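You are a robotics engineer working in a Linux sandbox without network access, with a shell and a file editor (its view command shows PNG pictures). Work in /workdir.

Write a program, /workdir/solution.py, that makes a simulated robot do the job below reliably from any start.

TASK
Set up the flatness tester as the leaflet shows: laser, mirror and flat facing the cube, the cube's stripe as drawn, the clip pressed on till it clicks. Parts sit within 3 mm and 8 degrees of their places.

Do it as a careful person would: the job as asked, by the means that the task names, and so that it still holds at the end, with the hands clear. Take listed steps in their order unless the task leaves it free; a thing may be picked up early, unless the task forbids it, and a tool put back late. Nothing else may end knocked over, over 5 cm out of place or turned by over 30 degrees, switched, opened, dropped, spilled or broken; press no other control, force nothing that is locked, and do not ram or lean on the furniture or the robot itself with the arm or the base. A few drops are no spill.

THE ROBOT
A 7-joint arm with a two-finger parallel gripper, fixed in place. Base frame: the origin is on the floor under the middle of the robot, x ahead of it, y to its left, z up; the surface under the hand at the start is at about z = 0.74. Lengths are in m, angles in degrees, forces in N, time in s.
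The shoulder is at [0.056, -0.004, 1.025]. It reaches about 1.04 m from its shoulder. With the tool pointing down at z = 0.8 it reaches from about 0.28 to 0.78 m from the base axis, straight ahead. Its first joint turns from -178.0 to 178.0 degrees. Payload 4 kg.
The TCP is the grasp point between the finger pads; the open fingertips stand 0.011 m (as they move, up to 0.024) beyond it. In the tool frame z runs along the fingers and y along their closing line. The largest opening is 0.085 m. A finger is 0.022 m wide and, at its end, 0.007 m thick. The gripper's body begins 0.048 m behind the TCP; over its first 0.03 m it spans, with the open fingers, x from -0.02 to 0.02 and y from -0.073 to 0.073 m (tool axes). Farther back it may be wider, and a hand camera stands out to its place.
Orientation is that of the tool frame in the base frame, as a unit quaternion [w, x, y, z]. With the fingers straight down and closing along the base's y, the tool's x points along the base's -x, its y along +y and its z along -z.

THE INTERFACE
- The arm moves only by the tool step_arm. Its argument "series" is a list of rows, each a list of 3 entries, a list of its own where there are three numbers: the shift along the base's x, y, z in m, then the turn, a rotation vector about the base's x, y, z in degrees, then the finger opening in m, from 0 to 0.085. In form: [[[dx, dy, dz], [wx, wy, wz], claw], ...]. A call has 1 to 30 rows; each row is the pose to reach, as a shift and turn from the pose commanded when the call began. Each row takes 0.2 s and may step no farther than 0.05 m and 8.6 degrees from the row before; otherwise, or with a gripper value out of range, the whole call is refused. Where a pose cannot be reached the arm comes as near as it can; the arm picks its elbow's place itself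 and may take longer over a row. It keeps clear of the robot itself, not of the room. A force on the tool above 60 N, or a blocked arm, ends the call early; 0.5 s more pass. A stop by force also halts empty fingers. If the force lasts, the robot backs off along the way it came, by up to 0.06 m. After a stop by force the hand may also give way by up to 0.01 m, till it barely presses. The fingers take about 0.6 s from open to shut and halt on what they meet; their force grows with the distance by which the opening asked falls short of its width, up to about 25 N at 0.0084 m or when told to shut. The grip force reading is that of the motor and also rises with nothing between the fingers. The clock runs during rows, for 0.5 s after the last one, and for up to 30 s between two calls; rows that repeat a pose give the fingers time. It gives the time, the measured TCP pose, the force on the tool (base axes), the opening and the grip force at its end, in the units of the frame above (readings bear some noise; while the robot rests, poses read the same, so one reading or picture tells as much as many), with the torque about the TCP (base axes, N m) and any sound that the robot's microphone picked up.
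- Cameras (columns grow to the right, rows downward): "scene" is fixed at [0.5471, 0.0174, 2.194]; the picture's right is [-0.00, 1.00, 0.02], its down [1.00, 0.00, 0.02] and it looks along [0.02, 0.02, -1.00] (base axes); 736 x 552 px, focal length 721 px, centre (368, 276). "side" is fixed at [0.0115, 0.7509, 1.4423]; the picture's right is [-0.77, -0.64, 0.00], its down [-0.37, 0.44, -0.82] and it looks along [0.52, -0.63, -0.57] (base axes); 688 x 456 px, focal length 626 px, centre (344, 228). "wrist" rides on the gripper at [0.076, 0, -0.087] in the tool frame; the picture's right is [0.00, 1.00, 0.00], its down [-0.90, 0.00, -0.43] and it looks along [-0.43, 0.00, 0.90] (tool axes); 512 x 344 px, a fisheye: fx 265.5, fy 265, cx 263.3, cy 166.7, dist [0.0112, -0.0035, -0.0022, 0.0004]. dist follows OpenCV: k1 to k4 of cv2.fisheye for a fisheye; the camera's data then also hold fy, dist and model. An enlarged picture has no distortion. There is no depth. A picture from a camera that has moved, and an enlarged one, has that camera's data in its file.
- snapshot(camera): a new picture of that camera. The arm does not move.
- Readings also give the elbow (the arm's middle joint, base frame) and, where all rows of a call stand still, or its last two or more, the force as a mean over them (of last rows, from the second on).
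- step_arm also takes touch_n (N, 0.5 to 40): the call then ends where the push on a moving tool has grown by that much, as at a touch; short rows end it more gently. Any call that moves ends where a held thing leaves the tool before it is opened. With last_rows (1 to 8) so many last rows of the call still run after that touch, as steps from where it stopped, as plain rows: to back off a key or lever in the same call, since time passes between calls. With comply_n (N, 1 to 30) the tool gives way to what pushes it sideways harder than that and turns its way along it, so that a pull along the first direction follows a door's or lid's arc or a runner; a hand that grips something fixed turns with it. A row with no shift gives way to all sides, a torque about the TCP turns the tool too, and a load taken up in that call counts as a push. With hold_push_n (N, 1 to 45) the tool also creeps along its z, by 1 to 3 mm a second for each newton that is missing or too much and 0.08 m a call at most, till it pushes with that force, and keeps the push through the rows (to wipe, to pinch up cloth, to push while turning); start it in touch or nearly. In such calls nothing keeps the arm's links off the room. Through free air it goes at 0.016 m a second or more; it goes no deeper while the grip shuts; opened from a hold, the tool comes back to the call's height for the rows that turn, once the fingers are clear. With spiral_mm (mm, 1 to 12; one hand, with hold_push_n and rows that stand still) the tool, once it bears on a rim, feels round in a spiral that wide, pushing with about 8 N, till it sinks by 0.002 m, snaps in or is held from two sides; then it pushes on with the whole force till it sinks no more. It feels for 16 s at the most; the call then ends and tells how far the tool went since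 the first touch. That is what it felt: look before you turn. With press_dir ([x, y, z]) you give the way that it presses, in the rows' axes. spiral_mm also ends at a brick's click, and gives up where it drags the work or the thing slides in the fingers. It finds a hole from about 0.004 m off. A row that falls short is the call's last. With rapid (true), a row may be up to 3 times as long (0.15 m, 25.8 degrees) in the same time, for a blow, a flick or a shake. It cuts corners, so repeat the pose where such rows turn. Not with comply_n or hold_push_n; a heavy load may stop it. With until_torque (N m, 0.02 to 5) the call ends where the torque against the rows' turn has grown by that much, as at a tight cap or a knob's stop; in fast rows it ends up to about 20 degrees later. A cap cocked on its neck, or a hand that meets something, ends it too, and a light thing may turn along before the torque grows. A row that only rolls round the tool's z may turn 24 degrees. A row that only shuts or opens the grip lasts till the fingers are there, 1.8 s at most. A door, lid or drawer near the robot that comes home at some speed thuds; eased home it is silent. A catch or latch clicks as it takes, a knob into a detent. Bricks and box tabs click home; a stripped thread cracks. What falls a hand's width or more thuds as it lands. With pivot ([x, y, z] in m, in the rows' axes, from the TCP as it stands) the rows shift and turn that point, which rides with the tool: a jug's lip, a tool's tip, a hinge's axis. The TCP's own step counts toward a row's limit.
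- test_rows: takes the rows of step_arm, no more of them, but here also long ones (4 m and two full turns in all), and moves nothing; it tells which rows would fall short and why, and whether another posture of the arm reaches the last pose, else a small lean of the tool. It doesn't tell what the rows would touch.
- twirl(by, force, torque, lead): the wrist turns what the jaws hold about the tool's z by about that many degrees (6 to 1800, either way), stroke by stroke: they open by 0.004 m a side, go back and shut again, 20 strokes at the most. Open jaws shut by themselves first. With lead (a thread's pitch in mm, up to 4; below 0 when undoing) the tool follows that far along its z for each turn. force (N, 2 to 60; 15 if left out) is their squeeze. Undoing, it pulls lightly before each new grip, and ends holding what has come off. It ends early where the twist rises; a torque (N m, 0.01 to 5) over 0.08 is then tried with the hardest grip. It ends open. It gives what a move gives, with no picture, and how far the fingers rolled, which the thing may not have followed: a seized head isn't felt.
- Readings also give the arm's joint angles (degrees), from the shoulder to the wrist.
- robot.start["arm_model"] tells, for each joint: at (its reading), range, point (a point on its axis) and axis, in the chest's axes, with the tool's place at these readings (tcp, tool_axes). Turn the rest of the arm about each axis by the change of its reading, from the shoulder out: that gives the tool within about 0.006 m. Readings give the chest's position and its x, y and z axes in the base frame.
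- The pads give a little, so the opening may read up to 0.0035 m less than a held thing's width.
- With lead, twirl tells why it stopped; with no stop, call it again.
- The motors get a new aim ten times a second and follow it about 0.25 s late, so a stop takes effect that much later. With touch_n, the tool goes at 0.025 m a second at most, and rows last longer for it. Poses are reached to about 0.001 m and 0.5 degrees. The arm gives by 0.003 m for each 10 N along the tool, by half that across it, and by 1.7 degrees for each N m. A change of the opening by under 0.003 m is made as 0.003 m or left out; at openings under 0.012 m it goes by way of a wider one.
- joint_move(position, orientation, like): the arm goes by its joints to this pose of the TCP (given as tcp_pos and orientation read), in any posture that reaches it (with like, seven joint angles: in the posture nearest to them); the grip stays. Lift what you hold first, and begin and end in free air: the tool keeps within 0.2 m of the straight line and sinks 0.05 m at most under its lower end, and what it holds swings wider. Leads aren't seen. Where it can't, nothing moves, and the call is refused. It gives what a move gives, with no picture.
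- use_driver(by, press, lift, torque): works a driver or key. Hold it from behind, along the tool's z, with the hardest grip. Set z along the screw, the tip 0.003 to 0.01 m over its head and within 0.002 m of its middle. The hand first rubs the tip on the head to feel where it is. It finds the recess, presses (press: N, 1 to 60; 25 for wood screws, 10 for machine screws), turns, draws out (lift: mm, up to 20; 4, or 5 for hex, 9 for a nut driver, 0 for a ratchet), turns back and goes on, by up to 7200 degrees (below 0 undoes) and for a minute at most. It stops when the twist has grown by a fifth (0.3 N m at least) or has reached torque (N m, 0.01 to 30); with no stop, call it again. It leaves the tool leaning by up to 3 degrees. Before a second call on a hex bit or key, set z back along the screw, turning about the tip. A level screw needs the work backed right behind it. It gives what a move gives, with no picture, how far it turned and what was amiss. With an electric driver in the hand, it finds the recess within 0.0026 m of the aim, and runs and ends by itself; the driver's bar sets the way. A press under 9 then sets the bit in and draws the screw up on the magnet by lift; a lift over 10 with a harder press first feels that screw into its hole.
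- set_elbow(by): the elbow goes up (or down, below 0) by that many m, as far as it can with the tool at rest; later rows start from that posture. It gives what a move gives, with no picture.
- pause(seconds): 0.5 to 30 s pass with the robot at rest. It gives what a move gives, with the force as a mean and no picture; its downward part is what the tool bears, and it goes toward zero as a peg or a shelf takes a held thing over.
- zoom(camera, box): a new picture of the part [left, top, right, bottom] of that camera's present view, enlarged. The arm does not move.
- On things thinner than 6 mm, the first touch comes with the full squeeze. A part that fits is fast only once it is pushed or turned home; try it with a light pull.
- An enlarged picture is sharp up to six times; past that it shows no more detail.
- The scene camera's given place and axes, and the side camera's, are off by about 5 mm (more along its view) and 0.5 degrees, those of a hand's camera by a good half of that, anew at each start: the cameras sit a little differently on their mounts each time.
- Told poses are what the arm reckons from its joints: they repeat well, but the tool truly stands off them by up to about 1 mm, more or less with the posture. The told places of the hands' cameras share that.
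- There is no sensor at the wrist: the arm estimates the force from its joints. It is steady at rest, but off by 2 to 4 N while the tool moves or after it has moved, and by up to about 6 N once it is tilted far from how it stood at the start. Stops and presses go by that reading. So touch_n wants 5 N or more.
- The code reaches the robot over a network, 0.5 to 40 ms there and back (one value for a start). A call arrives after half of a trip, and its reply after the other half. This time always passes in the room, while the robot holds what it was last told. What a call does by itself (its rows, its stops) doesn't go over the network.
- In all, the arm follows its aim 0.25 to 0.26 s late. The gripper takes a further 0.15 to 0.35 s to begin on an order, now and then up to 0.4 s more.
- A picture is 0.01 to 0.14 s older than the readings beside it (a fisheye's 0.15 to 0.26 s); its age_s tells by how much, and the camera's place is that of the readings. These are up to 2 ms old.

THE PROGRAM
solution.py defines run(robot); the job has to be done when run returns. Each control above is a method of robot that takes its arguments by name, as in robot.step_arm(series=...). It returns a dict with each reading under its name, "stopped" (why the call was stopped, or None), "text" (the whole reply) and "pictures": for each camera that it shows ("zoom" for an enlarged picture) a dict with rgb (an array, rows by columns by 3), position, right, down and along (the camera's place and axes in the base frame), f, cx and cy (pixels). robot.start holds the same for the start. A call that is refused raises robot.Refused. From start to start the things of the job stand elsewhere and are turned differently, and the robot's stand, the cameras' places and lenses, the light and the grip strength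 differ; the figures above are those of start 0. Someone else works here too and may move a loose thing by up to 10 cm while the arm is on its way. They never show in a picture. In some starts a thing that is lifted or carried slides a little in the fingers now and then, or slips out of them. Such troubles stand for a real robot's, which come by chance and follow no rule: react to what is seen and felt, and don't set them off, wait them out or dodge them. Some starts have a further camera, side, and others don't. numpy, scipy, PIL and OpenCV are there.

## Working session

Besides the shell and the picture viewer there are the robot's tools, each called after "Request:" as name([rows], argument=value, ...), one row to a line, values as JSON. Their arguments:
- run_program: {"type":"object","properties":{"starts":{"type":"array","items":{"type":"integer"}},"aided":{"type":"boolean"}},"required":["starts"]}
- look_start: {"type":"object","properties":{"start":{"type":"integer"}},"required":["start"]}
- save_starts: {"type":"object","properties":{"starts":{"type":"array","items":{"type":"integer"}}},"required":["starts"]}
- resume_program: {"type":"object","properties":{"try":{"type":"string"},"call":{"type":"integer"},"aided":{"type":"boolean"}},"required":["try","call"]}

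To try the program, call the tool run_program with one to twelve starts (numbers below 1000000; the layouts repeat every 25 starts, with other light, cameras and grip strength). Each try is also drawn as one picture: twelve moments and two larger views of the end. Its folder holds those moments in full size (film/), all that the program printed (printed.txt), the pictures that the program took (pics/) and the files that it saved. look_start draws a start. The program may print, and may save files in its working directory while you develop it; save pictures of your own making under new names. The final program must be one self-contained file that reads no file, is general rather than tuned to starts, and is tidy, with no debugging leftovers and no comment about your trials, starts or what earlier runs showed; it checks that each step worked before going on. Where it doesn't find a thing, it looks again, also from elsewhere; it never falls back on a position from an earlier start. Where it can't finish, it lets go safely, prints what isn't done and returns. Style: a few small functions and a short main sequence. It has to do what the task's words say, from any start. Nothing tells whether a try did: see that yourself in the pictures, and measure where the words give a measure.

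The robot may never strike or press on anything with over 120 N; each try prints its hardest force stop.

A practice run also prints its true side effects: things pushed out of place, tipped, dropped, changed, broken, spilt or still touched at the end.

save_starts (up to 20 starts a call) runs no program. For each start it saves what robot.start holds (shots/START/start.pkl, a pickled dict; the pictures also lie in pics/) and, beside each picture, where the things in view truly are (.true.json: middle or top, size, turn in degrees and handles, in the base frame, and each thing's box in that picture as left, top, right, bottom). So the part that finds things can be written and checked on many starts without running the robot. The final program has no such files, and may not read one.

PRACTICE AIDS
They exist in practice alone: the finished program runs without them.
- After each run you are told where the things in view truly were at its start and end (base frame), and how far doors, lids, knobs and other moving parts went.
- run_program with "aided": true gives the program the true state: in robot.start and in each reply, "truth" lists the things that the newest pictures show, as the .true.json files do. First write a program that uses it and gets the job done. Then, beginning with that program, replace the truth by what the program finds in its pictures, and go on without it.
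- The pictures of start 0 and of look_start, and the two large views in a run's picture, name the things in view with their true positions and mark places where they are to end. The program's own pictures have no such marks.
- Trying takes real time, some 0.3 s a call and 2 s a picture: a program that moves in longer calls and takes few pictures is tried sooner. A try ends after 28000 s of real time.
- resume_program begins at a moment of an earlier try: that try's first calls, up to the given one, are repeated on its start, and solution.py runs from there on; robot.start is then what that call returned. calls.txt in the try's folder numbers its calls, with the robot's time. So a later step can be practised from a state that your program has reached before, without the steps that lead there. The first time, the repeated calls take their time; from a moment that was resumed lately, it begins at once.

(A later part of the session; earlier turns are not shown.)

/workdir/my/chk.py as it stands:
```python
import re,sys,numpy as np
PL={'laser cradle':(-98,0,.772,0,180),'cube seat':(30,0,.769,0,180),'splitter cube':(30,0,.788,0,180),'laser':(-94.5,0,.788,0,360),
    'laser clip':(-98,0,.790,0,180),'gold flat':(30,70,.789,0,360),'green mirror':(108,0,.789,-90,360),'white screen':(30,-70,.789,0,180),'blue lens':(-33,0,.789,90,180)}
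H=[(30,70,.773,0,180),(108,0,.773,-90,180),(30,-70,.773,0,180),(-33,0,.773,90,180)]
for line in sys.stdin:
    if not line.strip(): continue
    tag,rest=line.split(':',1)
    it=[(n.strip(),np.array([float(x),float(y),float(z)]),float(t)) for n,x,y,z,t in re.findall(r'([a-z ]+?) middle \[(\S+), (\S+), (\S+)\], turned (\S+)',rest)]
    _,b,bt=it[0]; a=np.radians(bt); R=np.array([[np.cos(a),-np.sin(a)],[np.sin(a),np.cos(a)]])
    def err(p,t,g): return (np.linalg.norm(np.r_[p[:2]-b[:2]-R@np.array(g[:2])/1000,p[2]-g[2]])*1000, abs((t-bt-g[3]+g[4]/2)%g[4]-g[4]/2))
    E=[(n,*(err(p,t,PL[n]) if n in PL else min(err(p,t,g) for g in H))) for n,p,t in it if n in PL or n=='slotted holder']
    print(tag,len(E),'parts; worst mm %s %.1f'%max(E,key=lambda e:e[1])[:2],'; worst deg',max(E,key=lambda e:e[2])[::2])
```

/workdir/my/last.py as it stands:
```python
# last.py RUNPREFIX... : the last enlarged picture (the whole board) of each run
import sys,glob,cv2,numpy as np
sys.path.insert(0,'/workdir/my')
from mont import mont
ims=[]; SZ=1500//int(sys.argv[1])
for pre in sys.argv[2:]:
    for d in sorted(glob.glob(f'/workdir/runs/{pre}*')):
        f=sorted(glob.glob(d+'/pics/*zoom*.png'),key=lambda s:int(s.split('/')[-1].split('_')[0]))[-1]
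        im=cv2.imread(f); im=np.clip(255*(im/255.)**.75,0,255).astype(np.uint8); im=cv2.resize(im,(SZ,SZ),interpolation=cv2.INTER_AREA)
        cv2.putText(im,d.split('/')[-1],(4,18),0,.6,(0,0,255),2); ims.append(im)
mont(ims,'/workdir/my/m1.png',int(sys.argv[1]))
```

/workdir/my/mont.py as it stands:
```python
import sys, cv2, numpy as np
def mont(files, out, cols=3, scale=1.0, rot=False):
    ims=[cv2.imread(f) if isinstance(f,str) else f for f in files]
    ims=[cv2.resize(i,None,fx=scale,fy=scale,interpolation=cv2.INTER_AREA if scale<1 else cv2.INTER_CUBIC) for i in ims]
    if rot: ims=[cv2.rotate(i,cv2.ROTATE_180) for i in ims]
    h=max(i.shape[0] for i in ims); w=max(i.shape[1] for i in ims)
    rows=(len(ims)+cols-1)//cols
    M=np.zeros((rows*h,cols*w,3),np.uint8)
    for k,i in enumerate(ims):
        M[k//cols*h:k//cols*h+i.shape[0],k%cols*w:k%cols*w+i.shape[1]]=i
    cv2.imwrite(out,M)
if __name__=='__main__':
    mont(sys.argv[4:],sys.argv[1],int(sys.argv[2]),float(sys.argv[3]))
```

View /workdir/my/m1.png

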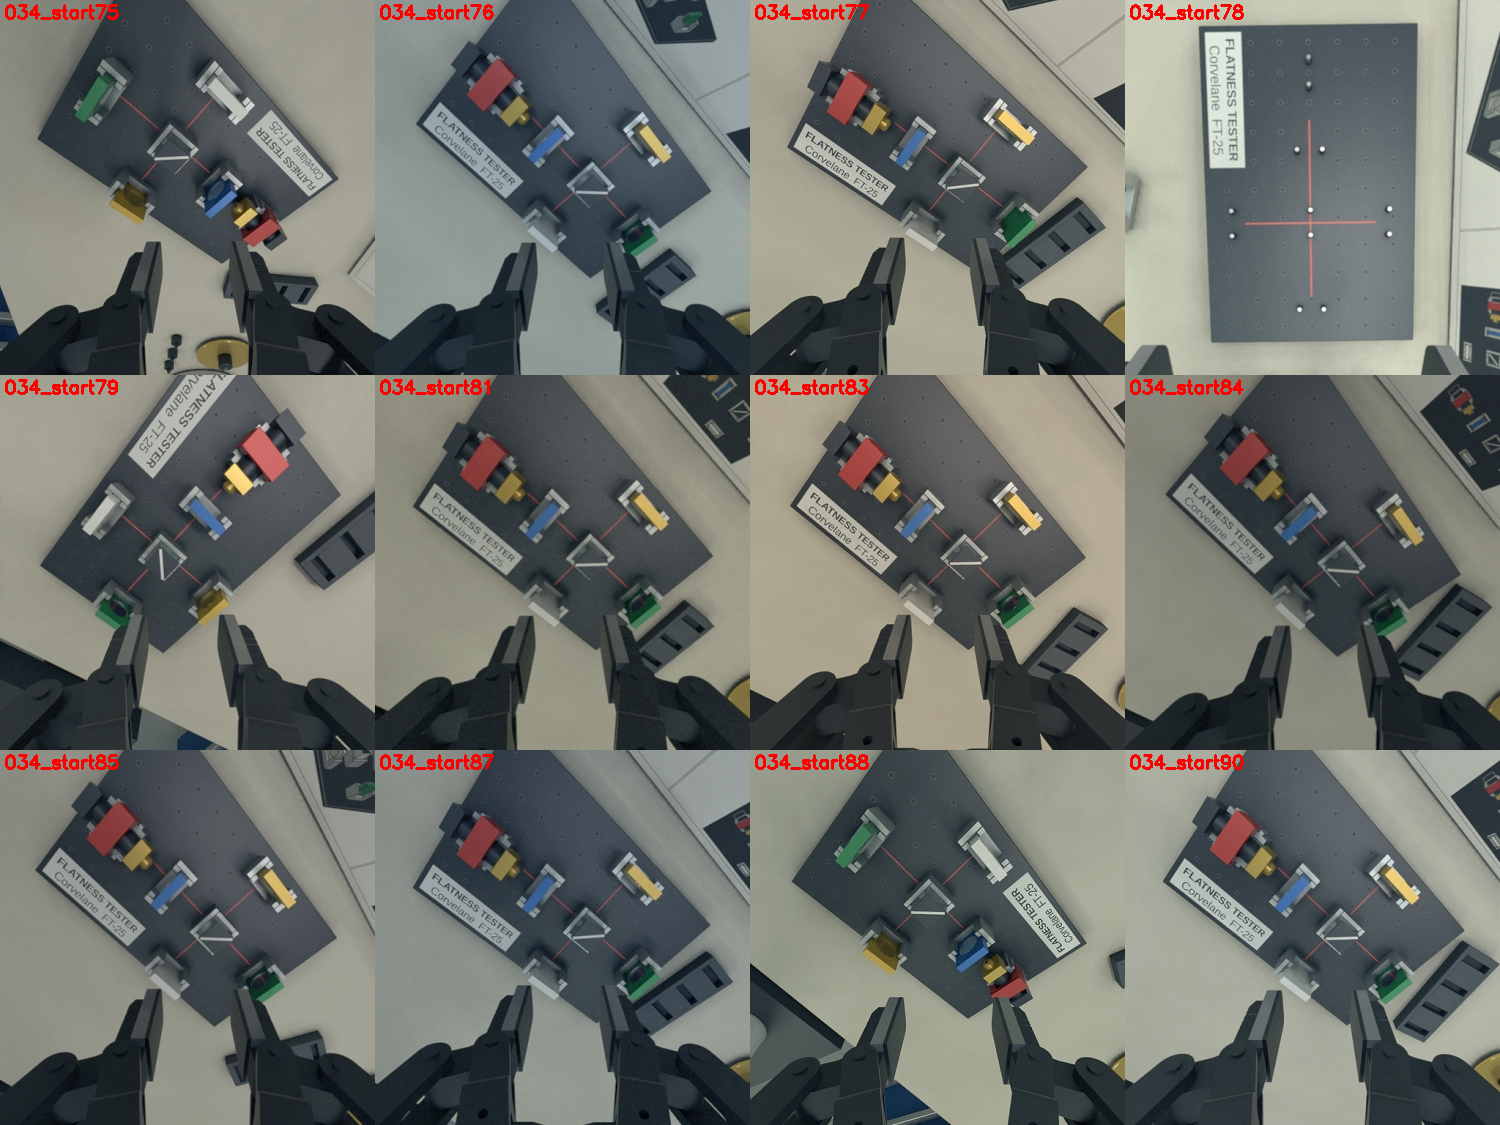

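```bash
cd /workdir; sed -n 150,185p runs/034_start81/log.txt | cut -c1-220; echo ......; sed -n 510,613p runs/034_start81/log.txt | cut -c1-220
```

```text
[1161] FIND lens holder
[1164] IDENTIFY lens holder
[1169]    mv20 [860.  -48.6 818.2] [140  40   0] e [ 0.6 -0.6 -0.1] 0.1 F [-1.5, -0.2, 1.8] w85.1 J [ 14  68  42  56 -14  35 -45] t363  
[1172]  fit#36 locate HOLDER score 0.72/266 [910.3 -90.7 740.3] [141.1  -0.2   0.1] moved [-0.4  0.4  0.2] [  -0.3    0.1 -179.9]
[1176]    mv25 [ 860.1 -119.6  807.2] [-150   40    0] e [-0.5 -0.2  0.3] 0.3 F [0.4, -0.7, -0.2] w85.1 J [-30  67  -3  51 -42  42  76] t369  
[1177]  fit#37 locate HOLDER score 0.84/402 [910.6 -90.1 740.3] [141.   -0.1  -0.2] moved [0.2 0.5 0. ] [ 0.1 -0.3 -0.1]
[1177]  -> identify True [910.6 -90.1 740.3] [141.   -0.1  -0.2] 
[1177]  -> find None [910.6 -90.1 740.3] [141.   -0.1  -0.2] 
[1178] INSTALL cradle
[1178]  plan cradle axis 0 costs 1.1 [('0.0', 0.0, [156.0, -5.0, 0.0]), ('0.2', 0.0, [-174.0, -5.0, 0.0])] tcp [ 0.  -1.8 36.6] [704.  176.1 756. ] [96.4  0.   0. ] (True,)
[1178] PICK cradle
[1178] TAKE_HOLD cradle
[1182]    mv18 [499.7 -10.8 803.8] [156  -5   0] e [-0.2  0.2 -0.3] 0.2 F [-0.1, -0.4, 0.4] w48.1 J [  9  42  33 102 -30  50   6] t375  
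[1185]  fit#38 locate CRADLE score 0.83/414 [497.6 -10.7 740.6] [66.1 -0.   0.2] moved [-0.5 -0.4 -0.1] [ 0.1 -0.   0.1]
[1186]    mv2 [499.8 -11.  804.1] [156  -5   0] e [0.5 0.5 0.3] 0.1 F [-0.3, -0.5, 0.4] w48.1 J [  9  42  33 102 -30  50   6] t376  
[1188]    mv7 [499.7 -11.7 776.7] [156  -5   0] e [ 0.4 -0.2 -0.5] 0.2 F [0.6, -0.7, 0.3] w48.1 J [  8  45  31 103 -32  47   7] t378 {'touch_n': 10} 
[1192]    mv2 [499.8 -11.7 776.9] [156  -5   0] e [ 0.4 -0.2 -0.2] 0.2 F [0.0, -0.9, 0.2] w38.0 J [  8  45  31 103 -32  47   7] t380  
[1194]    mv3 [499.1 -12.2 797.3] [156  -5   0] e [-0.5 -0.6  0.3] 0.1 F [-0.1, -1.1, -0.4] w27.2 J [  8  42  32 102 -30  49   6] t381  ['stopped in row 3: the held thing left the tool; the commanded pose is now the meas
[1194] PRINT Looking again: the cradle did not come up
[1194] FREE_HAND
[1197]    mv7 [498.8 -12.  880. ] [156  -5   0] e [-0.2  0.2  0. ] 0.1 F [-0.3, 0.3, -0.8] w0.0 J [ 11  34  36  98 -24  60   1] t383  
[1198]    mv2 [498.8 -12.2 879.7] [156  -5   0] e [-0.2  0.  -0.3] 0.1 F [-0.3, 0.4, -0.8] w0.0 J [ 11  34  36  98 -24  60   1] t384  
[1199]    mv2 [498.8 -12.  879.7] [156  -5   0] e [ 0.1  0.1 -0.3] 0.0 F [-0.3, 0.4, -0.8] w0.0 J [ 11  34  36  98 -24  60   1] t385  
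[1199] TAKE_STOCK
[1203]    mv9 [703.2  82.8 948.2] [160   0   0] e [-0.4  0.   0.2] 0.2 F [1.2, -0.9, 2.4] w84.8 J [  9  54  33  42 -26  89 -16] t387  
[1205]  fit#39 sight_board BOARD score 0.91/589 [715.9  78.4 740.8] [-83.6   0.    0.1] moved [ 1.  -0.3  0.8] [ 0.1 -0.1  0. ]
[1205] FIND cradle
[1205] LOOK_AROUND
[1207]    mv8 [492.7  -1.6 930.1] [120   0   0] e [-0.1  0.2  0.1] 0.3 F [0.9, -0.8, -1.0] w84.8 J [ 24  29  49 101 -25  62 -35] t390  
[1210]    mv10 [487.2 -12.2 929.7] [-180    0    0] e [ 0.5 -0.  -0.3] 0.3 F [1.8, -0.9, 0.2] w84.8 J [ 12  25  32 101 -15  58  17] t392  
[1214]    mv10 [493.  -22.4 930.4] [-120    0    0] e [0.2 0.2 0.4] 0.0 F [0.4, 1.0, 0.8] w84.8 J [  1  24  18 100  -9  58  72] t395  
[1235] IDENTIFY cradle
[1250]    mv22 [491.9   0.5 830.9] [110   0   0] e [ 0.1 -0.6 -0. ] 0.3 F [1.0, -0.7, 1.4] w84.8 J [ 24  41  51 108 -41  51 -32] t415  
[1253]  fit#40 locate CRADLE score 0.84/457 [495.6 -10.6 740.5] [65.6 -0.1  0.1] moved [-0.3 -0.5  0.4] [  -0.     0.3 -179.9]
[1257]    mv15 [484.4 -14.9 831.5] [-160    0    0] e [ 0.1 -0.1  0.2] 0.2 F [1.4, -0.7, 0.5] w84.8 J [  8  34  28 109 -22  43  43] t419  
[1260]  fit#41 locate CRADLE score 0.79/412 [496.4  -9.6 741. ] [65.5  0.   0.1] moved [0.8 1.1 0.5] [-0.1  0.1 -0.1]
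......
[1877]    mv3 [649.6  39.7 847.3] [-174    0    0] e [-0.1 -0.2  0.1] 0.1 F [-0.3, -0.3, -1.4] w36.0 J [ 14  53  42  71 -35  68  26] t745  
[1887]    mv16 [650.   40.4 820.5] [-174    0    0] e [0.3 0.4 2.8] 0.1 F [-0.6, -0.7, 4.4] w36.0 J [ 14  55  40  73 -36  65  26] t749 {'touch_n': 8} 
[1887] RELEASE
[1891]    mv2 [649.8  40.4 820.5] [-174    0    0] e [0.1 0.4 1.9] 0.1 F [0.4, -0.8, 0.3] w46.8 J [ 14  55  40  73 -36  65  26] t751  
[1893]    mv3 [649.5  39.8 842. ] [-174    0    0] e [-0.2 -0.4 -1.1] 0.1 F [0.6, 0.1, -0.6] w46.8 J [ 14  53  41  72 -34  67  25] t752  
[1895]    mv4 [637.7  38.2 862.3] [-170    0    0] e [ 0.2  0.1 -1.1] 0.1 F [1.9, 0.2, 0.8] w46.8 J [ 15  50  40  73 -32  68  28] t753  
[1897]  fit#108 locate CLEAR_PLATE score 0.86/191 [649.4  40.7 766.4] [-83.2   0.1   0.1] moved [-0.   0.5  1. ] [ 0.2 -0.1  0.2]
[1897] INSTALL lens
[1897]  plan lens axis 0 costs 1.2 [('0.0', 0.0, [-169.0, 0.0, -0.0]), ('0.0', 0.5, [-84.0, 0.0, -0.0])] tcp [ 0.   0.  52.2] [711.5 110.2 765.7] [6.1 0.  0.1] (True,)
[1897] PICK lens
[1897] TAKE_HOLD lens
[1900]    mv8 [ 686.3 -131.6  821.8] [-169    0    0] e [-0.4 -0.6 -0.8] 0.4 F [1.0, 1.7, -1.1] w46.8 J [ -6  60  38  57 -34  72  41] t756  
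[1903]  fit#109 locate CLEAR_PLATE score 0.97/194 [ 686.7 -131.3  743.7] [-79.    0.   -0.1] moved [-0.  -0.3 -1.7] [-0.   0.2  0.1]
[1904]    mv2 [ 686.5 -131.3  821.5] [-169    0    0] e [-0.3 -0.1 -0.3] 0.2 F [-0.2, 0.9, -0.1] w46.8 J [ -6  60  38  58 -34  72  41] t757  
[1907]    mv7 [ 686.6 -131.1  795.3] [-169    0    0] e [-0.2  0.2 -0.6] 0.2 F [1.6, -1.2, -0.2] w46.8 J [ -6  62  38  59 -35  70  42] t759 {'touch_n': 10} 
[1910]    mv2 [ 686.6 -131.3  795.6] [-169    0    0] e [-0.1 -0.1 -0.1] 0.1 F [1.1, -0.8, 0.2] w36.0 J [ -6  62  38  59 -35  70  42] t760  
[1912]    mv3 [ 686.7 -131.9  815.9] [-169    0    0] e [ 0.  -0.7  0.2] 0.1 F [2.3, 0.6, -0.2] w36.0 J [ -6  61  38  58 -34  72  41] t762  
[1912] INSERT
[1924]    mv25 [711.4 110.6 869.3] [-84   0   0] e [0.  0.7 0.1] 0.3 F [-0.3, 0.3, 0.8] w36.0 J [  7  58  19  47 -16  78  94] t767  
[1928] MEASURE_HELD
[1928]  fit#110 best CLEAR_PLATE score 0.66/143 [ 1.  -0.1 50. ] [  90.    -0.1 -179.7] moved [ 4.  -0.1 -6.6] [-0.   0.2  0. ]
[1928]  fit#111 best CLEAR_PLATE score 0.66/146 [ 0.9 -0.1 50.4] [  90.    -0.1 -179.4] moved [ 3.8 -0.1 -6.2] [-0.   0.5  0. ]
[1928]  -> held True [ 1.  -0.1 50. ] [  90.    -0.1 -179.7]
[1928]  fit#112 line_up HOLDER score 0.72/325 [710.6 111.3 755.9] [6.1 0.  0.1] moved [-0.9  1.1  0.2] [-0.   0.   0.1]
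[1932]    mv3 [710.7 110.6 843.3] [-84   0   0] e [-0.   0.1 -0.5] 0.3 F [0.0, -0.1, 0.3] w36.0 J [  7  59  19  49 -16  74  95] t769  
[1941]    mv16 [711.  110.5 816.4] [-84   0   0] e [0.3 0.  2.1] 0.3 F [-0.2, 0.8, 3.8] w36.0 J [  7  60  18  50 -16  71  95] t773 {'touch_n': 8} 
[1941] RELEASE
[1944]    mv2 [711.  110.4 814.3] [-84   0   0] e [ 0.2 -0.1 -0.7] 0.2 F [-0.1, -1.0, 0.6] w46.8 J [  7  61  18  51 -16  71  95] t774  
[1946]    mv3 [711.4 110.4 838.5] [-84   0   0] e [ 0.6 -0.1 -0.3] 0.1 F [0.9, -0.7, -0.9] w46.8 J [  7  59  18  49 -16  74  94] t775  
[1948]    mv4 [712.1  99.5 863.6] [-80   0   0] e [-0.7  0.1 -0.3] 0.3 F [1.3, 0.3, -1.0] w46.8 J [  6  58  17  47 -15  76  98] t777  
[1950]  fit#113 locate CLEAR_PLATE score 0.87/182 [711.  111.4 766.4] [6.3 0.  0.3] moved [0.3 0.1 0.6] [0.3 0.1 0.2]
[1950] LEVEL laser
[1953]    mv4 [707.  157.2 860.3] [-80   0   0] e [ 0.4  0.2 -0.8] 0.2 F [-0.4, -1.8, -0.2] w46.8 J [ 11  59  19  45 -16  78  94] t778  
[1956]  fit#114 locate LASER score 0.73/169 [704.6 176.3 776.1] [-83.5  -0.   -2.8] moved [1.1 4.1 2. ] [-0.1  0.3 -0. ]
[1956] PRINT Looking again: the laser has left its place
[1956] FREE_HAND
[1957]    mv3 [707.1 157.2 880.2] [-80   0   0] e [0.1 0.  0.2] 0.0 F [0.8, -1.0, 1.0] w46.8 J [ 10  58  18  43 -16  80  93] t780  
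[1958]    mv2 [706.9 157.4 879.9] [-80   0   0] e [-0.1  0.2 -0.3] 0.0 F [0.8, -1.0, 1.0] w46.8 J [ 10  58  18  43 -16  80  93] t781  
[1958] TAKE_STOCK
[1962]    mv6 [716.2  64.8 946.5] [-80   0   0] e [-0.3 -0.5  0.2] 0.2 F [0.9, 0.4, -0.7] w85.1 J [  1  55  17  37 -14  89 100] t782  
[1965]  fit#115 sight_board BOARD score 0.94/378 [715.   78.3 740.8] [-83.7   0.1  -0.1] moved [0.6 1.2 2.5] [0.1 0.1 0.1]
[1968]    mv4 [712.8 100.2 864.4] [-80   0   0] e [-0.3  0.6 -0. ] 0.2 F [-0.5, -0.8, -0.7] w85.1 J [  6  58  18  47 -16  77  98] t784  
[1971]  fit#116 locate CLEAR_PLATE score 0.85/183 [710.6 112.3 766.7] [6.2 0.  0.4] moved [-0.3  0.8  0.3] [ 0.1 -0.  -0.1]
[1974]    mv4 [708.  161.7 863.1] [-80   0   0] e [ 0.5  0.6 -0.1] 0.2 F [0.2, -0.5, -1.5] w85.1 J [ 10  59  17  44 -15  78  93] t786  
[1978]  fit#117 locate LASER score 0.84/225 [704.3 176.5 776.4] [-83.6   0.1  -4.1] moved [0.1 0.2 0.2] [0.1 0.1 0. ]
[1980]    mv3 [705.4 159.8 843.9] [-80   0   0] e [ 0.  -0.3 -0.7] 0.2 F [-0.2, -1.2, 1.2] w85.1 J [ 11  60  17  47 -15  75  93] t787  
[1983]  fit#118 locate CRADLE score 0.81/115 [704.6 175.7 757. ] [-83.6  -0.1   0.1] moved [1.3 3.8 3.2] [-0.1 -0.1  0.1]
[1985]    mv3 [706.7 159.7 863. ] [-80   0   0] e [ 0.2 -0.3  0.2] 0.2 F [0.4, -1.6, 0.6] w85.1 J [ 10  59  17  45 -15  78  93] t789  
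[1987]  fit#119 locate CLIP score 0.69/89 [705.3 174.1 772.8] [-83.6  -0.2   0. ] moved [ 0.9  2.2 -1. ] [ 0.5 -0.1  0.1]
[1990]    mv4 [712.3  99.2 848.5] [-80   0   0] e [-0.4 -0.3  0.7] 0.2 F [0.3, 0.5, -0.3] w85.1 J [  6  59  18  48 -16  75  99] t790  
[1993]  fit#120 locate HOLDER score 0.85/211 [711.1 110.2 756.1] [ 6.1 -0.  -0.3] moved [ 0.5 -1.   0.2] [-0.3 -0.1  0. ]
[1993] LEVEL laser
[1996]    mv4 [707.7 161.2 862.5] [-80   0   0] e [ 0.1 -0.  -0.9] 0.1 F [-1.1, -0.8, -0.7] w85.1 J [ 10  59  17  44 -15  78  93] t792  
[1999]  fit#121 locate LASER score 0.86/227 [704.6 175.9 776.4] [-83.5  -0.   -4.2] moved [ 0.3 -0.6  0. ] [-0.1  0.   0.1]
[2002]  fit#122 roll LASER score 0.89/248 [704.3 175.8 776.3] [-83.5  -0.2  -4.5] moved [-0.2 -0.  -0.1] [-0.7  4.5 -0.1]
[2002] TAKE_HOLD laser
[2006]    mv4 [709.7 141.  834. ] [-83   0   0] e [0.4 0.3 0.6] 0.3 F [0.0, 1.0, 0.5] w34.4 J [  9  60  19  48 -17  74  92] t794  
[2008]  fit#123 locate LASER score 0.81/202 [704.3 176.2 776.6] [-83.6   0.   -4.4] moved [-0.1  0.4  0.3] [ 0.2 -0.  -0. ]
[2010]    mv2 [709.7 141.  834. ] [-84   0   0] e [ 0.5 -0.1  0. ] 0.3 F [0.4, 0.1, -0.8] w34.4 J [ 10  60  19  48 -17  74  92] t796  
[2013]    mv9 [709.1 140.7 798.5] [-84   0   0] e [-0.1 -0.4 -0.2] 0.3 F [0.2, -0.3, 1.9] w34.4 J [  9  62  18  50 -17  70  92] t798 {'touch_n': 10} 
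[2018]    mv2 [709.1 140.6 798.3] [-84   0   0] e [-0.  -0.4 -0.4] 0.2 F [0.5, -0.5, 2.1] w23.9 J [  9  62  18  50 -17  70  92] t799  
[2023]    mv2 [707.3 140.3 798.5] [-84   0   1] e [-0.5 -0.2  0. ] 0.2 F [0.2, 0.5, 1.1] w23.9 J [ 10  61  18  54 -17  66  93] t800  
[2026]    mv2 [707.3 140.3 798.5] [-84   0   2] e [-0.3 -0.2  0. ] 0.3 F [-0.1, 0.8, 1.1] w34.7 J [ 10  61  18  54 -17  66  93] t802  
[2028]    mv3 [707.5 140.8 822.9] [-84   0   1] e [-0.1  0.4  0.4] 0.1 F [0.0, 0.0, -0.4] w34.7 J [ 10  59  18  52 -16  69  92] t803  
[2030]    mv4 [708.4 161.  863.5] [-80   0   0] e [ 0.7 -0.  -0.1] 0.3 F [0.8, 0.0, -0.3] w34.7 J [ 10  59  17  44 -15  78  93] t804  
[2032]  fit#124 locate LASER score 0.74/170 [703.3 175.8 776.9] [-83.5   0.    0.3] moved [-2.  -0.6  0.3] [ 0.1 -0.3  0.1]
[2035]  fit#125 roll LASER score 0.87/218 [703.8 175.7 776.4] [-83.4  -0.    2.3] moved [ 0.1 -0.1 -0.4] [ 0.3 -2.3  0.1]
[2037]    mv3 [706.7 163.8 847.7] [-80   0   0] e [ 0.1 -0.1 -0.1] 0.3 F [0.7, -0.4, 0.4] w34.7 J [ 10  60  17  46 -15  76  93] t806  
[2039]  fit#126 locate CRADLE score 0.83/110 [703.6 175.2 756.2] [-83.5  -0.1  -0.1] moved [-0.9 -0.5 -0.8] [-0.1  0.1  0.1]
[2042]    mv7 [719.8  33.8 842.6] [-80   0   0] e [-0.1 -0.   0.3] 0.4 F [1.6, -0.9, -0.2] w34.7 J [  0  59  17  48 -15  74 104] t808  
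[2045]  fit#127 locate SEAT score 0.83/239 [717.7  48.7 756.5] [-83.6  -0.2   0. ] moved [-0.   3.1  1.9] [-0.2 -0.  -0. ]
[2045] IDENTIFY cube
[2052]    mv21 [708.2  53.3 861.8] [140   0   0] e [0.  0.1 0.3] 0.4 F [0.6, 0.2, -0.2] w34.7 J [ 11  60  43  52 -37  80 -26] t813  
[2055]  fit#128 locate CUBE score 0.87/200 [718.6  47.7 775.3] [-83.5   0.1   0. ] moved [1.2 2.1 1.3] [   0.1    0.1 -179.7]
[2060]    mv14 [711.1  38.6 862.8] [-130    0    0] e [ 0.2  0.1 -0.1] 0.2 F [1.7, -0.6, 0.6] w34.7 J [  4  57  28  51 -24  76  58] t817  
[2062]  fit#129 locate CUBE score 0.94/229 [718.2  48.1 775.6] [-83.6   0.1  -0.1] moved [-0.4  0.4  0.3] [-0.   0.1 -0.1]
[2062]  -> identify True [718.2  48.1 775.6] [-83.6   0.1  -0.1] 
[2065]    mv5 [696.1 163.1 863.3] [-130    0    0] e [ 0.1  0.1 -0.1] 0.1 F [0.1, -2.3, -1.5] w34.7 J [ 15  58  28  49 -24  78  47] t819  
[2067]  fit#130 locate LASER score 0.86/281 [704.7 175.2 776.4] [-83.6   0.    2.3] moved [ 0.9 -0.6 -0.1] [ 0.   0.1 -0.1]
[2069]    mv3 [696.9 166.6 864.5] [-130    0    0] e [-0.2 -0.3 -0. ] 0.1 F [0.1, -1.2, 1.6] w34.7 J [ 15  58  28  48 -24  78  47] t820  
[2071]  fit#131 locate CLIP score 0.77/142 [704.1 176.8 774.9] [-83.4   2.9   0.6] moved [-0.7  0.  -0.7] [-0.3 -0.2 -0.1]
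[2075]    mv6 [770.4  33.9 859.1] [-130   10    0] e [-0.2 -0.1  0.4] 0.2 F [0.9, -0.3, 0.6] w34.7 J [ -3  62  22  41 -29  75  61] t822  
[2077]  fit#132 locate HOLDER score 0.81/206 [788.2  56.7 757.1] [-83.8   0.1   0. ] moved [0.  1.6 1.8] [ 0.1 -0.  -0. ]
[2080]    mv5 [719.3 -38.8 862. ] [-130    0    0] e [ 0.2  0.2 -0. ] 0.2 F [1.2, -0.7, 0.8] w34.7 J [ -3  59  28  47 -24  78  64] t824  
[2082]  fit#133 locate HOLDER score 0.82/261 [727.4 -28.8 756.1] [-173.    0.    0.] moved [0.6 1.  1. ] [-0.  -0.   0.2]
[2085]    mv5 [641.7  31.6 862.2] [-130    0    0] e [ 0.1  0.7 -0.1] 0.2 F [1.5, 0.2, -0.8] w34.7 J [  8  48  29  72 -23  66  63] t826  
[2087]  fit#134 locate HOLDER score 0.81/242 [648.7  40.7 756.1] [-83.6   0.   -0.2] moved [-0.6  0.5  0.7] [ 0.   0.2 -0.1]
[2089]    mv5 [703.  101.  863.2] [-130    0    0] e [-0.4 -0.   0.2] 0.2 F [0.0, 0.9, -0.3] w34.7 J [ 10  57  28  51 -24  76  53] t828  
[2091]  fit#135 locate HOLDER score 0.79/236 [711.5 111.2 756.3] [ 6.2  0.  -0.1] moved [0.4 1.  0.2] [0.2 0.1 0. ]
[2095]    mv5 [773.2  35.8 861.6] [-130   10    0] e [ 0.2 -0.5  0.1] 0.2 F [1.4, 0.0, -1.5] w34.7 J [ -3  62  23  40 -29  75  61] t830  
[2097]  fit#136 locate FACED_PLATE score 0.91/123 [788.9  56.6 767.3] [-83.8  -0.   -0. ] moved [-0.   1.2  0.5] [-0.1 -0.1  0.2]
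[2100]    mv5 [720.2 -39.7 864.1] [-130    0    0] e [-0.  -0.5 -0.5] 0.3 F [0.6, 0.6, 1.0] w34.7 J [ -3  59  28  47 -25  79  65] t832  
[2103]  fit#137 locate FACED_PLATE score 0.81/171 [727.7 -29.1 766.2] [-172.9   -0.    -0.1] moved [-0.3  0.9 -0.5] [-0.2  0.   0.1]
[2105]    mv5 [641.6  31.4 864.4] [-130    0    0] e [-0.1 -0.   0. ] 0.2 F [0.4, 0.7, -0.2] w34.7 J [  8  48  28  72 -22  66  62] t833  
[2108]  fit#138 locate CLEAR_PLATE score 0.76/154 [649.   41.  766.7] [-83.5   0.2  -0. ] moved [-0.3  0.3  0.3] [ 0.   0.2 -0.2]
[2110]    mv5 [702.8 103.4 864.8] [-130    0    0] e [-0.1  0.5  0.1] 0.2 F [1.6, 0.0, -1.2] w34.7 J [ 10  57  29  51 -24  77  53] t835  
[2112]  fit#139 locate CLEAR_PLATE score 0.83/179 [711.4 111.3 766.4] [6.2 0.  0.3] moved [ 0.7 -0.9 -0.3] [-0.1  0.  -0. ]
[2114]    mv4 [706.8  67.4 946.2] [-130    0    0] e [ 0.1 -0.5 -0.1] 0.1 F [0.1, 0.4, -0.6] w34.7 J [  6  54  28  42 -23  88  54] t837  
[2116]  fit#140 sight_board BOARD score 0.90/368 [714.9  78.3 740. ] [-83.7   0.2  -0.1] moved [0.5 1.2 1.7] [0.2 0.2 0.1]
[2116] FREE_HAND
[2117]    mv2 [706.6  67.7 945.8] [-130    0    0] e [-0.1  0.3 -0.4] 0.0 F [0.1, 0.4, -0.6] w34.7 J [  6  54  28  42 -23  88  54] t838  
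[2118]    mv2 [706.6  67.7 945.9] [-130    0    0] e [0.  0.  0.1] 0.0 F [0.1, 0.4, -0.6] w34.7 J [  6  54  28  42 -23  88  54] t839  
[2123]    mv11 [ 529.2    0.8 1036.2] [-180   15    0] e [ 0.1  0.8 -0.1] 0.2 F [0.0, 0.9, 0.7] w85.1 J [ 26  15  46  97 -15  58  14] t842  
[2123] PRINT The flatness tester is set up.
```

Request:
run_program(starts=[172,164,153,180,205,236])

```text
start 172: the program ran to its end; ended at 879 s after 420 calls; force stops 0; side effects: none; picture: runs/035_start172/film.png
truly, at the start (base frame, m): breadboard middle [0.406, -0.563, 0.752], turned -137.0 degrees; slotted holder middle [-0.022, -0.628, 0.757], turned -92.0 degrees; gold flat middle [0.201, -0.671, 0.768], turned -154.0 degrees; slotted holder middle [0.088, -0.494, 0.757], turned -32.0 degrees; blue lens middle [0.218, -0.705, 0.768], turned -154.0 degrees; slotted holder middle [0.349, -0.849, 0.757], turned 96.0 degrees; white screen middle [0.234, -0.74, 0.768], turned -154.0 degrees; slotted holder middle [0.124, -0.604, 0.757], turned -123.0 degrees; green mirror middle [0.251, -0.774, 0.768], turned -154.0 degrees; cube seat middle [0.174, -0.486, 0.753], turned -77.0 degrees; splitter cube middle [0.546, -0.388, 0.752], turned 156.0 degrees; laser cradle middle [0.303, -0.398, 0.756], turned -179.0 degrees; laser middle [0.667, -0.356, 0.752], turned 142.0 degrees; laser clip middle [0.303, -0.311, 0.749], turned 139.0 degrees; green plug middle [0.494, -0.122, 0.747], turned -45.0 degrees; blue plug middle [0.527, -0.156, 0.747], turned -45.0 degrees
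truly, at the end (base frame, m): breadboard middle [0.406, -0.563, 0.752], turned -137.0 degrees; slotted holder middle [0.336, -0.532, 0.773], turned -137.0 degrees; gold flat middle [0.431, -0.635, 0.789], turned -137.0 degrees; slotted holder middle [0.431, -0.635, 0.773], turned -137.0 degrees; blue lens middle [0.43, -0.541, 0.789], turned -47.0 degrees; slotted holder middle [0.43, -0.541, 0.773], turned -47.0 degrees; white screen middle [0.337, -0.533, 0.789], turned -137.0 degrees; slotted holder middle [0.327, -0.637, 0.773], turned -46.0 degrees; green mirror middle [0.326, -0.637, 0.789], turned 134.0 degrees; cube seat middle [0.384, -0.583, 0.769], turned -136.0 degrees; splitter cube middle [0.384, -0.584, 0.788], turned 44.0 degrees; laser cradle middle [0.477, -0.496, 0.772], turned -137.0 degrees; laser middle [0.475, -0.499, 0.788], turned -137.0 degrees; laser clip middle [0.477, -0.496, 0.79], turned 44.0 degrees; slotted block middle [0.226, -0.723, 0.749], turned -154.0 degrees
The flatness tester is set up.

start 164: the program ran to its end; ended at 817 s after 394 calls; force stops 0; side effects: none; picture: runs/035_start164/film.png
truly, at the start (base frame, m): breadboard middle [0.626, 0.076, 0.752], turned -89.0 degrees; slotted holder middle [0.814, -0.197, 0.757], turned 169.0 degrees; gold flat middle [0.61, -0.161, 0.768], turned -121.0 degrees; slotted holder middle [0.458, -0.094, 0.757], turned -79.0 degrees; blue lens middle [0.642, -0.18, 0.768], turned -121.0 degrees; slotted holder middle [0.351, -0.129, 0.757], turned 151.0 degrees; white screen middle [0.675, -0.2, 0.768], turned -121.0 degrees; slotted holder middle [0.525, -0.19, 0.757], turned 145.0 degrees; green mirror middle [0.707, -0.22, 0.768], turned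 -121.0 degrees; cube seat middle [0.764, 0.303, 0.753], turned -91.0 degrees; splitter cube middle [0.31, 0.182, 0.752], turned 146.0 degrees; laser cradle middle [0.474, 0.172, 0.756], turned -40.0 degrees; laser middle [0.432, 0.069, 0.752], turned 125.0 degrees; laser clip middle [0.61, 0.326, 0.749], turned -116.0 degrees; black plug middle [0.292, 0.413, 0.747], turned 0.0 degrees; red plug middle [0.339, 0.413, 0.747], turned 0.0 degrees
truly, at the end (base frame, m): breadboard middle [0.626, 0.076, 0.752], turned -89.0 degrees; slotted holder middle [0.626, 0.108, 0.773], turned -178.0 degrees; gold flat middle [0.697, 0.046, 0.789], turned -89.0 degrees; slotted holder middle [0.628, -0.033, 0.773], turned 1.0 degrees; blue lens middle [0.626, 0.108, 0.789], turned 2.0 degrees; slotted holder middle [0.556, 0.045, 0.773], turned 91.0 degrees; white screen middle [0.557, 0.045, 0.789], turned -89.0 degrees; slotted holder middle [0.697, 0.046, 0.773], turned -89.0 degrees; green mirror middle [0.628, -0.033, 0.789], turned -179.0 degrees; cube seat middle [0.627, 0.045, 0.769], turned -89.0 degrees; splitter cube middle [0.627, 0.045, 0.788], turned 91.0 degrees; laser cradle middle [0.624, 0.173, 0.772], turned -89.0 degrees; laser middle [0.624, 0.17, 0.788], turned -89.0 degrees; laser clip middle [0.624, 0.173, 0.79], turned -89.0 degrees; leaflet middle [0.859, 0.048, 0.873], turned -93.0 degrees; slotted block middle [0.659, -0.19, 0.749], turned -121.0 degrees
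The flatness tester is set up.

start 153: the program ran to its end; ended at 832 s after 402 calls; force stops 0; side effects: none; picture: runs/035_start153/film.png
truly, at the start (base frame, m): breadboard middle [0.682, 0.101, 0.752], turned -88.0 degrees; slotted holder middle [0.507, 0.087, 0.757], turned -102.0 degrees; gold flat middle [0.623, -0.114, 0.768], turned -87.0 degrees; slotted holder middle [0.497, -0.16, 0.757], turned -155.0 degrees; blue lens middle [0.661, -0.112, 0.768], turned -87.0 degrees; slotted holder middle [0.555, -0.228, 0.757], turned 167.0 degrees; white screen middle [0.699, -0.109, 0.768], turned -87.0 degrees; slotted holder middle [0.768, -0.189, 0.757], turned 151.0 degrees; green mirror middle [0.737, -0.107, 0.768], turned -87.0 degrees; cube seat middle [0.592, 0.455, 0.753], turned 89.0 degrees; splitter cube middle [0.503, 0.357, 0.752], turned 74.0 degrees; laser cradle middle [0.444, 0.051, 0.756], turned 109.0 degrees; laser middle [0.766, 0.389, 0.752], turned 169.0 degrees; laser clip middle [0.765, 0.325, 0.749], turned 125.0 degrees; disk rest middle [0.555, -0.305, 0.752], turned 90.0 degrees; disk rest middle [0.555, -0.36, 0.752], turned 90.0 degrees
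truly, at the end (base frame, m): breadboard middle [0.682, 0.101, 0.752], turned -88.0 degrees; slotted holder middle [0.613, 0.069, 0.773], turned -88.0 degrees; gold flat middle [0.753, 0.074, 0.789], turned -88.0 degrees; slotted holder middle [0.687, -0.007, 0.773], turned 2.0 degrees; blue lens middle [0.681, 0.135, 0.789], turned -177.0 degrees; slotted holder middle [0.753, 0.074, 0.773], turned 92.0 degrees; white screen middle [0.614, 0.069, 0.789], turned -88.0 degrees; slotted holder middle [0.681, 0.135, 0.773], turned -177.0 degrees; green mirror middle [0.687, -0.007, 0.789], turned -178.0 degrees; cube seat middle [0.683, 0.071, 0.769], turned 92.0 degrees; splitter cube middle [0.683, 0.071, 0.788], turned -88.0 degrees; laser cradle middle [0.678, 0.199, 0.772], turned 92.0 degrees; laser middle [0.678, 0.196, 0.788], turned -87.0 degrees; laser clip middle [0.678, 0.199, 0.79], turned -87.0 degrees; slotted block middle [0.68, -0.11, 0.749], turned -87.0 degrees; leaflet middle [0.913, 0.072, 0.873], turned -88.0 degrees
The flatness tester is set up.

start 180: the program ran to its end; ended at 825 s after 396 calls; force stops 0; side effects: none; picture: runs/035_start180/film.png
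truly, at the start (base frame, m): breadboard middle [0.589, 0.223, 0.752], turned -87.0 degrees; slotted holder middle [0.729, 0.06, 0.757], turned 115.0 degrees; gold flat middle [0.563, 0.033, 0.768], turned -88.0 degrees; slotted holder middle [0.769, -0.038, 0.757], turned 6.0 degrees; blue lens middle [0.601, 0.035, 0.768], turned -88.0 degrees; slotted holder middle [0.567, -0.085, 0.757], turned 137.0 degrees; white screen middle [0.639, 0.036, 0.768], turned -88.0 degrees; slotted holder middle [0.817, -0.099, 0.757], turned -11.0 degrees; green mirror middle [0.677, 0.037, 0.768], turned -88.0 degrees; cube seat middle [0.447, 0.471, 0.753], turned -100.0 degrees; splitter cube middle [0.367, 0.524, 0.752], turned 169.0 degrees; laser cradle middle [0.688, 0.578, 0.756], turned -167.0 degrees; laser middle [0.605, 0.46, 0.752], turned 1.0 degrees; laser clip middle [0.434, 0.253, 0.749], turned -111.0 degrees; disk rest middle [0.505, -0.155, 0.752], turned 90.0 degrees; disk rest middle [0.505, -0.21, 0.752], turned 90.0 degrees
truly, at the end (base frame, m): breadboard middle [0.589, 0.223, 0.752], turned -87.0 degrees; slotted holder middle [0.596, 0.115, 0.773], turned 3.0 degrees; gold flat middle [0.661, 0.197, 0.789], turned -86.0 degrees; slotted holder middle [0.522, 0.189, 0.773], turned 93.0 degrees; blue lens middle [0.588, 0.256, 0.789], turned -178.0 degrees; slotted holder middle [0.661, 0.197, 0.773], turned 93.0 degrees; white screen middle [0.522, 0.189, 0.789], turned -87.0 degrees; slotted holder middle [0.587, 0.256, 0.773], turned 3.0 degrees; green mirror middle [0.596, 0.115, 0.789], turned -177.0 degrees; cube seat middle [0.591, 0.194, 0.769], turned 93.0 degrees; splitter cube middle [0.591, 0.194, 0.788], turned 93.0 degrees; laser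 cradle middle [0.583, 0.321, 0.772], turned -87.0 degrees; laser middle [0.583, 0.318, 0.788], turned -87.0 degrees; laser clip middle [0.583, 0.321, 0.79], turned -87.0 degrees; slotted block middle [0.619, 0.035, 0.749], turned -88.0 degrees; leaflet middle [0.869, 0.235, 0.873], turned -90.0 degrees
Looking again: the clip is not where it was
The flatness tester is set up.

start 205: the program ran to its end; ended at 942 s after 454 calls; force stops 0; side effects: none; picture: runs/035_start205/film.png
truly, at the start (base frame, m): breadboard middle [0.589, 0.223, 0.752], turned -87.0 degrees; slotted holder middle [0.729, 0.06, 0.757], turned 115.0 degrees; gold flat middle [0.563, 0.033, 0.768], turned -88.0 degrees; slotted holder middle [0.769, -0.038, 0.757], turned 6.0 degrees; blue lens middle [0.601, 0.035, 0.768], turned -88.0 degrees; slotted holder middle [0.567, -0.085, 0.757], turned 137.0 degrees; white screen middle [0.639, 0.036, 0.768], turned -88.0 degrees; slotted holder middle [0.817, -0.099, 0.757], turned -11.0 degrees; green mirror middle [0.677, 0.037, 0.768], turned -88.0 degrees; cube seat middle [0.447, 0.471, 0.753], turned -100.0 degrees; splitter cube middle [0.367, 0.524, 0.752], turned 169.0 degrees; laser cradle middle [0.688, 0.578, 0.756], turned -167.0 degrees; laser middle [0.605, 0.46, 0.752], turned 1.0 degrees; laser clip middle [0.434, 0.253, 0.749], turned -111.0 degrees; yellow plug middle [0.245, 0.613, 0.747], turned 0.0 degrees; black plug middle [0.292, 0.613, 0.747], turned 0.0 degrees
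truly, at the end (base frame, m): breadboard middle [0.589, 0.223, 0.752], turned -87.0 degrees; slotted holder middle [0.661, 0.198, 0.773], turned 93.0 degrees; gold flat middle [0.662, 0.197, 0.789], turned -87.0 degrees; slotted holder middle [0.588, 0.256, 0.773], turned -176.0 degrees; blue lens middle [0.588, 0.256, 0.789], turned -177.0 degrees; slotted holder middle [0.595, 0.115, 0.773], turned -177.0 degrees; white screen middle [0.522, 0.189, 0.789], turned -87.0 degrees; slotted holder middle [0.522, 0.189, 0.773], turned 93.0 degrees; green mirror middle [0.596, 0.115, 0.789], turned -177.0 degrees; cube seat middle [0.591, 0.193, 0.769], turned 93.0 degrees; splitter cube middle [0.591, 0.194, 0.788], turned 93.0 degrees; laser cradle middle [0.584, 0.321, 0.772], turned 94.0 degrees; laser middle [0.585, 0.318, 0.788], turned -86.0 degrees; laser clip middle [0.584, 0.321, 0.79], turned -86.0 degrees; slotted block middle [0.62, 0.035, 0.749], turned -88.0 degrees; leaflet middle [0.869, 0.235, 0.873], turned -90.0 degrees
Looking again: stopped in row 4: the held thing left the tool; the commanded pose is now the measured one
Looking again: stopped in row 13: the held thing left the tool; the commanded pose is now the measured one
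The flatness tester is set up.

start 236: the program ran to its end; ended at 768 s after 386 calls; force stops 0; side effects: none; picture: runs/035_start236/film.png
truly, at the start (base frame, m): breadboard middle [0.699, 0.142, 0.752], turned -88.0 degrees; slotted holder middle [0.533, -0.037, 0.757], turned -80.0 degrees; gold flat middle [0.65, -0.097, 0.768], turned -87.0 degrees; slotted holder middle [0.823, -0.226, 0.757], turned -74.0 degrees; blue lens middle [0.688, -0.096, 0.768], turned -87.0 degrees; slotted holder middle [0.388, -0.219, 0.757], turned -59.0 degrees; white screen middle [0.726, -0.094, 0.768], turned -87.0 degrees; slotted holder middle [0.47, -0.089, 0.757], turned 14.0 degrees; green mirror middle [0.764, -0.092, 0.768], turned -87.0 degrees; cube seat middle [0.48, 0.284, 0.753], turned -4.0 degrees; splitter cube middle [0.798, 0.389, 0.752], turned -114.0 degrees; laser cradle middle [0.559, 0.523, 0.756], turned 32.0 degrees; laser middle [0.428, 0.178, 0.752], turned -151.0 degrees; laser clip middle [0.528, 0.19, 0.749], turned -48.0 degrees; disk rest middle [0.555, -0.255, 0.752], turned 90.0 degrees; disk rest middle [0.555, -0.31, 0.752], turned 90.0 degrees
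truly, at the end (base frame, m): breadboard middle [0.699, 0.142, 0.752], turned -88.0 degrees; slotted holder middle [0.698, 0.174, 0.773], turned 2.0 degrees; gold flat middle [0.771, 0.113, 0.789], turned -89.0 degrees; slotted holder middle [0.702, 0.033, 0.773], turned 2.0 degrees; blue lens middle [0.698, 0.174, 0.789], turned 2.0 degrees; slotted holder middle [0.63, 0.109, 0.773], turned -88.0 degrees; white screen middle [0.631, 0.109, 0.789], turned -88.0 degrees; slotted holder middle [0.77, 0.114, 0.773], turned -88.0 degrees; green mirror middle [0.702, 0.033, 0.789], turned -178.0 degrees; cube seat middle [0.7, 0.112, 0.769], turned 92.0 degrees; splitter cube middle [0.699, 0.112, 0.788], turned -88.0 degrees; laser cradle middle [0.696, 0.24, 0.772], turned -90.0 degrees; laser middle [0.696, 0.237, 0.788], turned -91.0 degrees; laser clip middle [0.696, 0.24, 0.79], turned -89.0 degrees; slotted block middle [0.707, -0.095, 0.749], turned -87.0 degrees; disk rest middle [0.555, -0.255, 0.752], turned 90.0 degrees
The flatness tester is set up.
```

```bash
cd /workdir; python3 my/chk.py <<E
172: breadboard middle [0.406, -0.563, 0.752], turned -137.0 degrees; slotted holder middle [0.336, -0.532, 0.773], turned -137.0 degrees; gold flat middle [0.431, -0.635, 0.789], turned -137.0 degrees; slotted holder middle [0.431, -0.635, 0.773], turned -137.0 degrees; blue lens middle [0.43, -0.541, 0.789], turned -47.0 degrees; slotted holder middle [0.43, -0.541, 0.773], turned -47.0 degrees; white screen middle [0.337, -0.533, 0.789], turned -137.0 degrees; slotted holder middle [0.327, -0.637, 0.773], turned -46.0 degrees; green mirror middle [0.326, -0.637, 0.789], turned 134.0 degrees; cube seat middle [0.384, -0.583, 0.769], turned -136.0 degrees; splitter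 cube middle [0.384, -0.584, 0.788], turned 44.0 degrees; laser cradle middle [0.477, -0.496, 0.772], turned -137.0 degrees; laser middle [0.475, -0.499, 0.788], turned -137.0 degrees; laser clip middle [0.477, -0.496, 0.79], turned 44.0 degrees
164: breadboard middle [0.626, 0.076, 0.752], turned -89.0 degrees; slotted holder middle [0.626, 0.108, 0.773], turned -178.0 degrees; gold flat middle [0.697, 0.046, 0.789], turned -89.0 degrees; slotted holder middle [0.628, -0.033, 0.773], turned 1.0 degrees; blue lens middle [0.626, 0.108, 0.789], turned 2.0 degrees; slotted holder middle [0.556, 0.045, 0.773], turned 91.0 degrees; white screen middle [0.557, 0.045, 0.789], turned -89.0 degrees; slotted holder middle [0.697, 0.046, 0.773], turned -89.0 degrees; green mirror middle [0.628, -0.033, 0.789], turned -179.0 degrees; cube seat middle [0.627, 0.045, 0.769], turned -89.0 degrees; splitter cube middle [0.627, 0.045, 0.788], turned 91.0 degrees; laser cradle middle [0.624, 0.173, 0.772], turned -89.0 degrees; laser middle [0.624, 0.17, 0.788], turned -89.0 degrees; laser clip middle [0.624, 0.173, 0.79], turned -89.0 degrees
153: breadboard middle [0.682, 0.101, 0.752], turned -88.0 degrees; slotted holder middle [0.613, 0.069, 0.773], turned -88.0 degrees; gold flat middle [0.753, 0.074, 0.789], turned -88.0 degrees; slotted holder middle [0.687, -0.007, 0.773], turned 2.0 degrees; blue lens middle [0.681, 0.135, 0.789], turned -177.0 degrees; slotted holder middle [0.753, 0.074, 0.773], turned 92.0 degrees; white screen middle [0.614, 0.069, 0.789], turned -88.0 degrees; slotted holder middle [0.681, 0.135, 0.773], turned -177.0 degrees; green mirror middle [0.687, -0.007, 0.789], turned -178.0 degrees; cube seat middle [0.683, 0.071, 0.769], turned 92.0 degrees; splitter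 cube middle [0.683, 0.071, 0.788], turned -88.0 degrees; laser cradle middle [0.678, 0.199, 0.772], turned 92.0 degrees; laser middle [0.678, 0.196, 0.788], turned -87.0 degrees; laser clip middle [0.678, 0.199, 0.79], turned -87.0 degrees
180: breadboard middle [0.589, 0.223, 0.752], turned -87.0 degrees; slotted holder middle [0.596, 0.115, 0.773], turned 3.0 degrees; gold flat middle [0.661, 0.197, 0.789], turned -86.0 degrees; slotted holder middle [0.522, 0.189, 0.773], turned 93.0 degrees; blue lens middle [0.588, 0.256, 0.789], turned -178.0 degrees; slotted holder middle [0.661, 0.197, 0.773], turned 93.0 degrees; white screen middle [0.522, 0.189, 0.789], turned -87.0 degrees; slotted holder middle [0.587, 0.256, 0.773], turned 3.0 degrees; green mirror middle [0.596, 0.115, 0.789], turned -177.0 degrees; cube seat middle [0.591, 0.194, 0.769], turned 93.0 degrees; splitter cube middle [0.591, 0.194, 0.788], turned 93.0 degrees; laser cradle middle [0.583, 0.321, 0.772], turned -87.0 degrees; laser middle [0.583, 0.318, 0.788], turned -87.0 degrees; laser clip middle [0.583, 0.321, 0.79], turned -87.0 degrees
205: breadboard middle [0.589, 0.223, 0.752], turned -87.0 degrees; slotted holder middle [0.661, 0.198, 0.773], turned 93.0 degrees; gold flat middle [0.662, 0.197, 0.789], turned -87.0 degrees; slotted holder middle [0.588, 0.256, 0.773], turned -176.0 degrees; blue lens middle [0.588, 0.256, 0.789], turned -177.0 degrees; slotted holder middle [0.595, 0.115, 0.773], turned -177.0 degrees; white screen middle [0.522, 0.189, 0.789], turned -87.0 degrees; slotted holder middle [0.522, 0.189, 0.773], turned 93.0 degrees; green mirror middle [0.596, 0.115, 0.789], turned -177.0 degrees; cube seat middle [0.591, 0.193, 0.769], turned 93.0 degrees; splitter cube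 middle [0.591, 0.194, 0.788], turned 93.0 degrees; laser cradle middle [0.584, 0.321, 0.772], turned 94.0 degrees; laser middle [0.585, 0.318, 0.788], turned -86.0 degrees; laser clip middle [0.584, 0.321, 0.79], turned -86.0 degrees
236: breadboard middle [0.699, 0.142, 0.752], turned -88.0 degrees; slotted holder middle [0.698, 0.174, 0.773], turned 2.0 degrees; gold flat middle [0.771, 0.113, 0.789], turned -89.0 degrees; slotted holder middle [0.702, 0.033, 0.773], turned 2.0 degrees; blue lens middle [0.698, 0.174, 0.789], turned 2.0 degrees; slotted holder middle [0.63, 0.109, 0.773], turned -88.0 degrees; white screen middle [0.631, 0.109, 0.789], turned -88.0 degrees; slotted holder middle [0.77, 0.114, 0.773], turned -88.0 degrees; green mirror middle [0.702, 0.033, 0.789], turned -178.0 degrees; cube seat middle [0.7, 0.112, 0.769], turned 92.0 degrees; splitter cube middle [0.699, 0.112, 0.788], turned -88.0 degrees; laser cradle middle [0.696, 0.24, 0.772], turned -90.0 degrees; laser middle [0.696, 0.237, 0.788], turned -91.0 degrees; laser clip middle [0.696, 0.24, 0.79], turned -89.0 degrees
E
python3 my/last.py 3 035; grep -i -h -E 'heard|thud|snap' runs/035_start*/calls.txt | cut -c1-200 | head -20; head -5 runs/035_start205/calls.txt | cut -c1-200
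```

```text
172 13 parts; worst mm green mirror 1.1 ; worst deg ('slotted holder', 1.0)
164 13 parts; worst mm gold flat 1.3 ; worst deg ('slotted holder', 1.0)
153 13 parts; worst mm slotted holder 1.2 ; worst deg ('blue lens', 1.0)
180 13 parts; worst mm slotted holder 1.4 ; worst deg ('gold flat', 1.0)
205 13 parts; worst mm gold flat 1.6 ; worst deg ('slotted holder', 1.0)
236 13 parts; worst mm gold flat 1.8 ; worst deg ('laser', 3.0)
5 9.5 s snapshot
7 11.6 s snapshot
9 13.7 s snapshot
11 15.6 s snapshot
13 17.8 s snapshot
15 20.0 s snapshot
17 22.2 s snapshot
19 24.0 s snapshot
21 26.4 s snapshot
23 28.9 s snapshot
25 31.3 s snapshot
27 33.7 s snapshot
29 35.3 s snapshot
31 37.5 s snapshot
33 39.8 s snapshot
35 42.1 s snapshot
37 44.3 s snapshot
39 46.5 s snapshot
4 6.9 s snapshot
6 9.0 s snapshot
1 0.9 s step_arm
2 1.9 s step_arm
3 6.7 s step_arm
4 6.7 s snapshot
5 8.9 s step_arm
```

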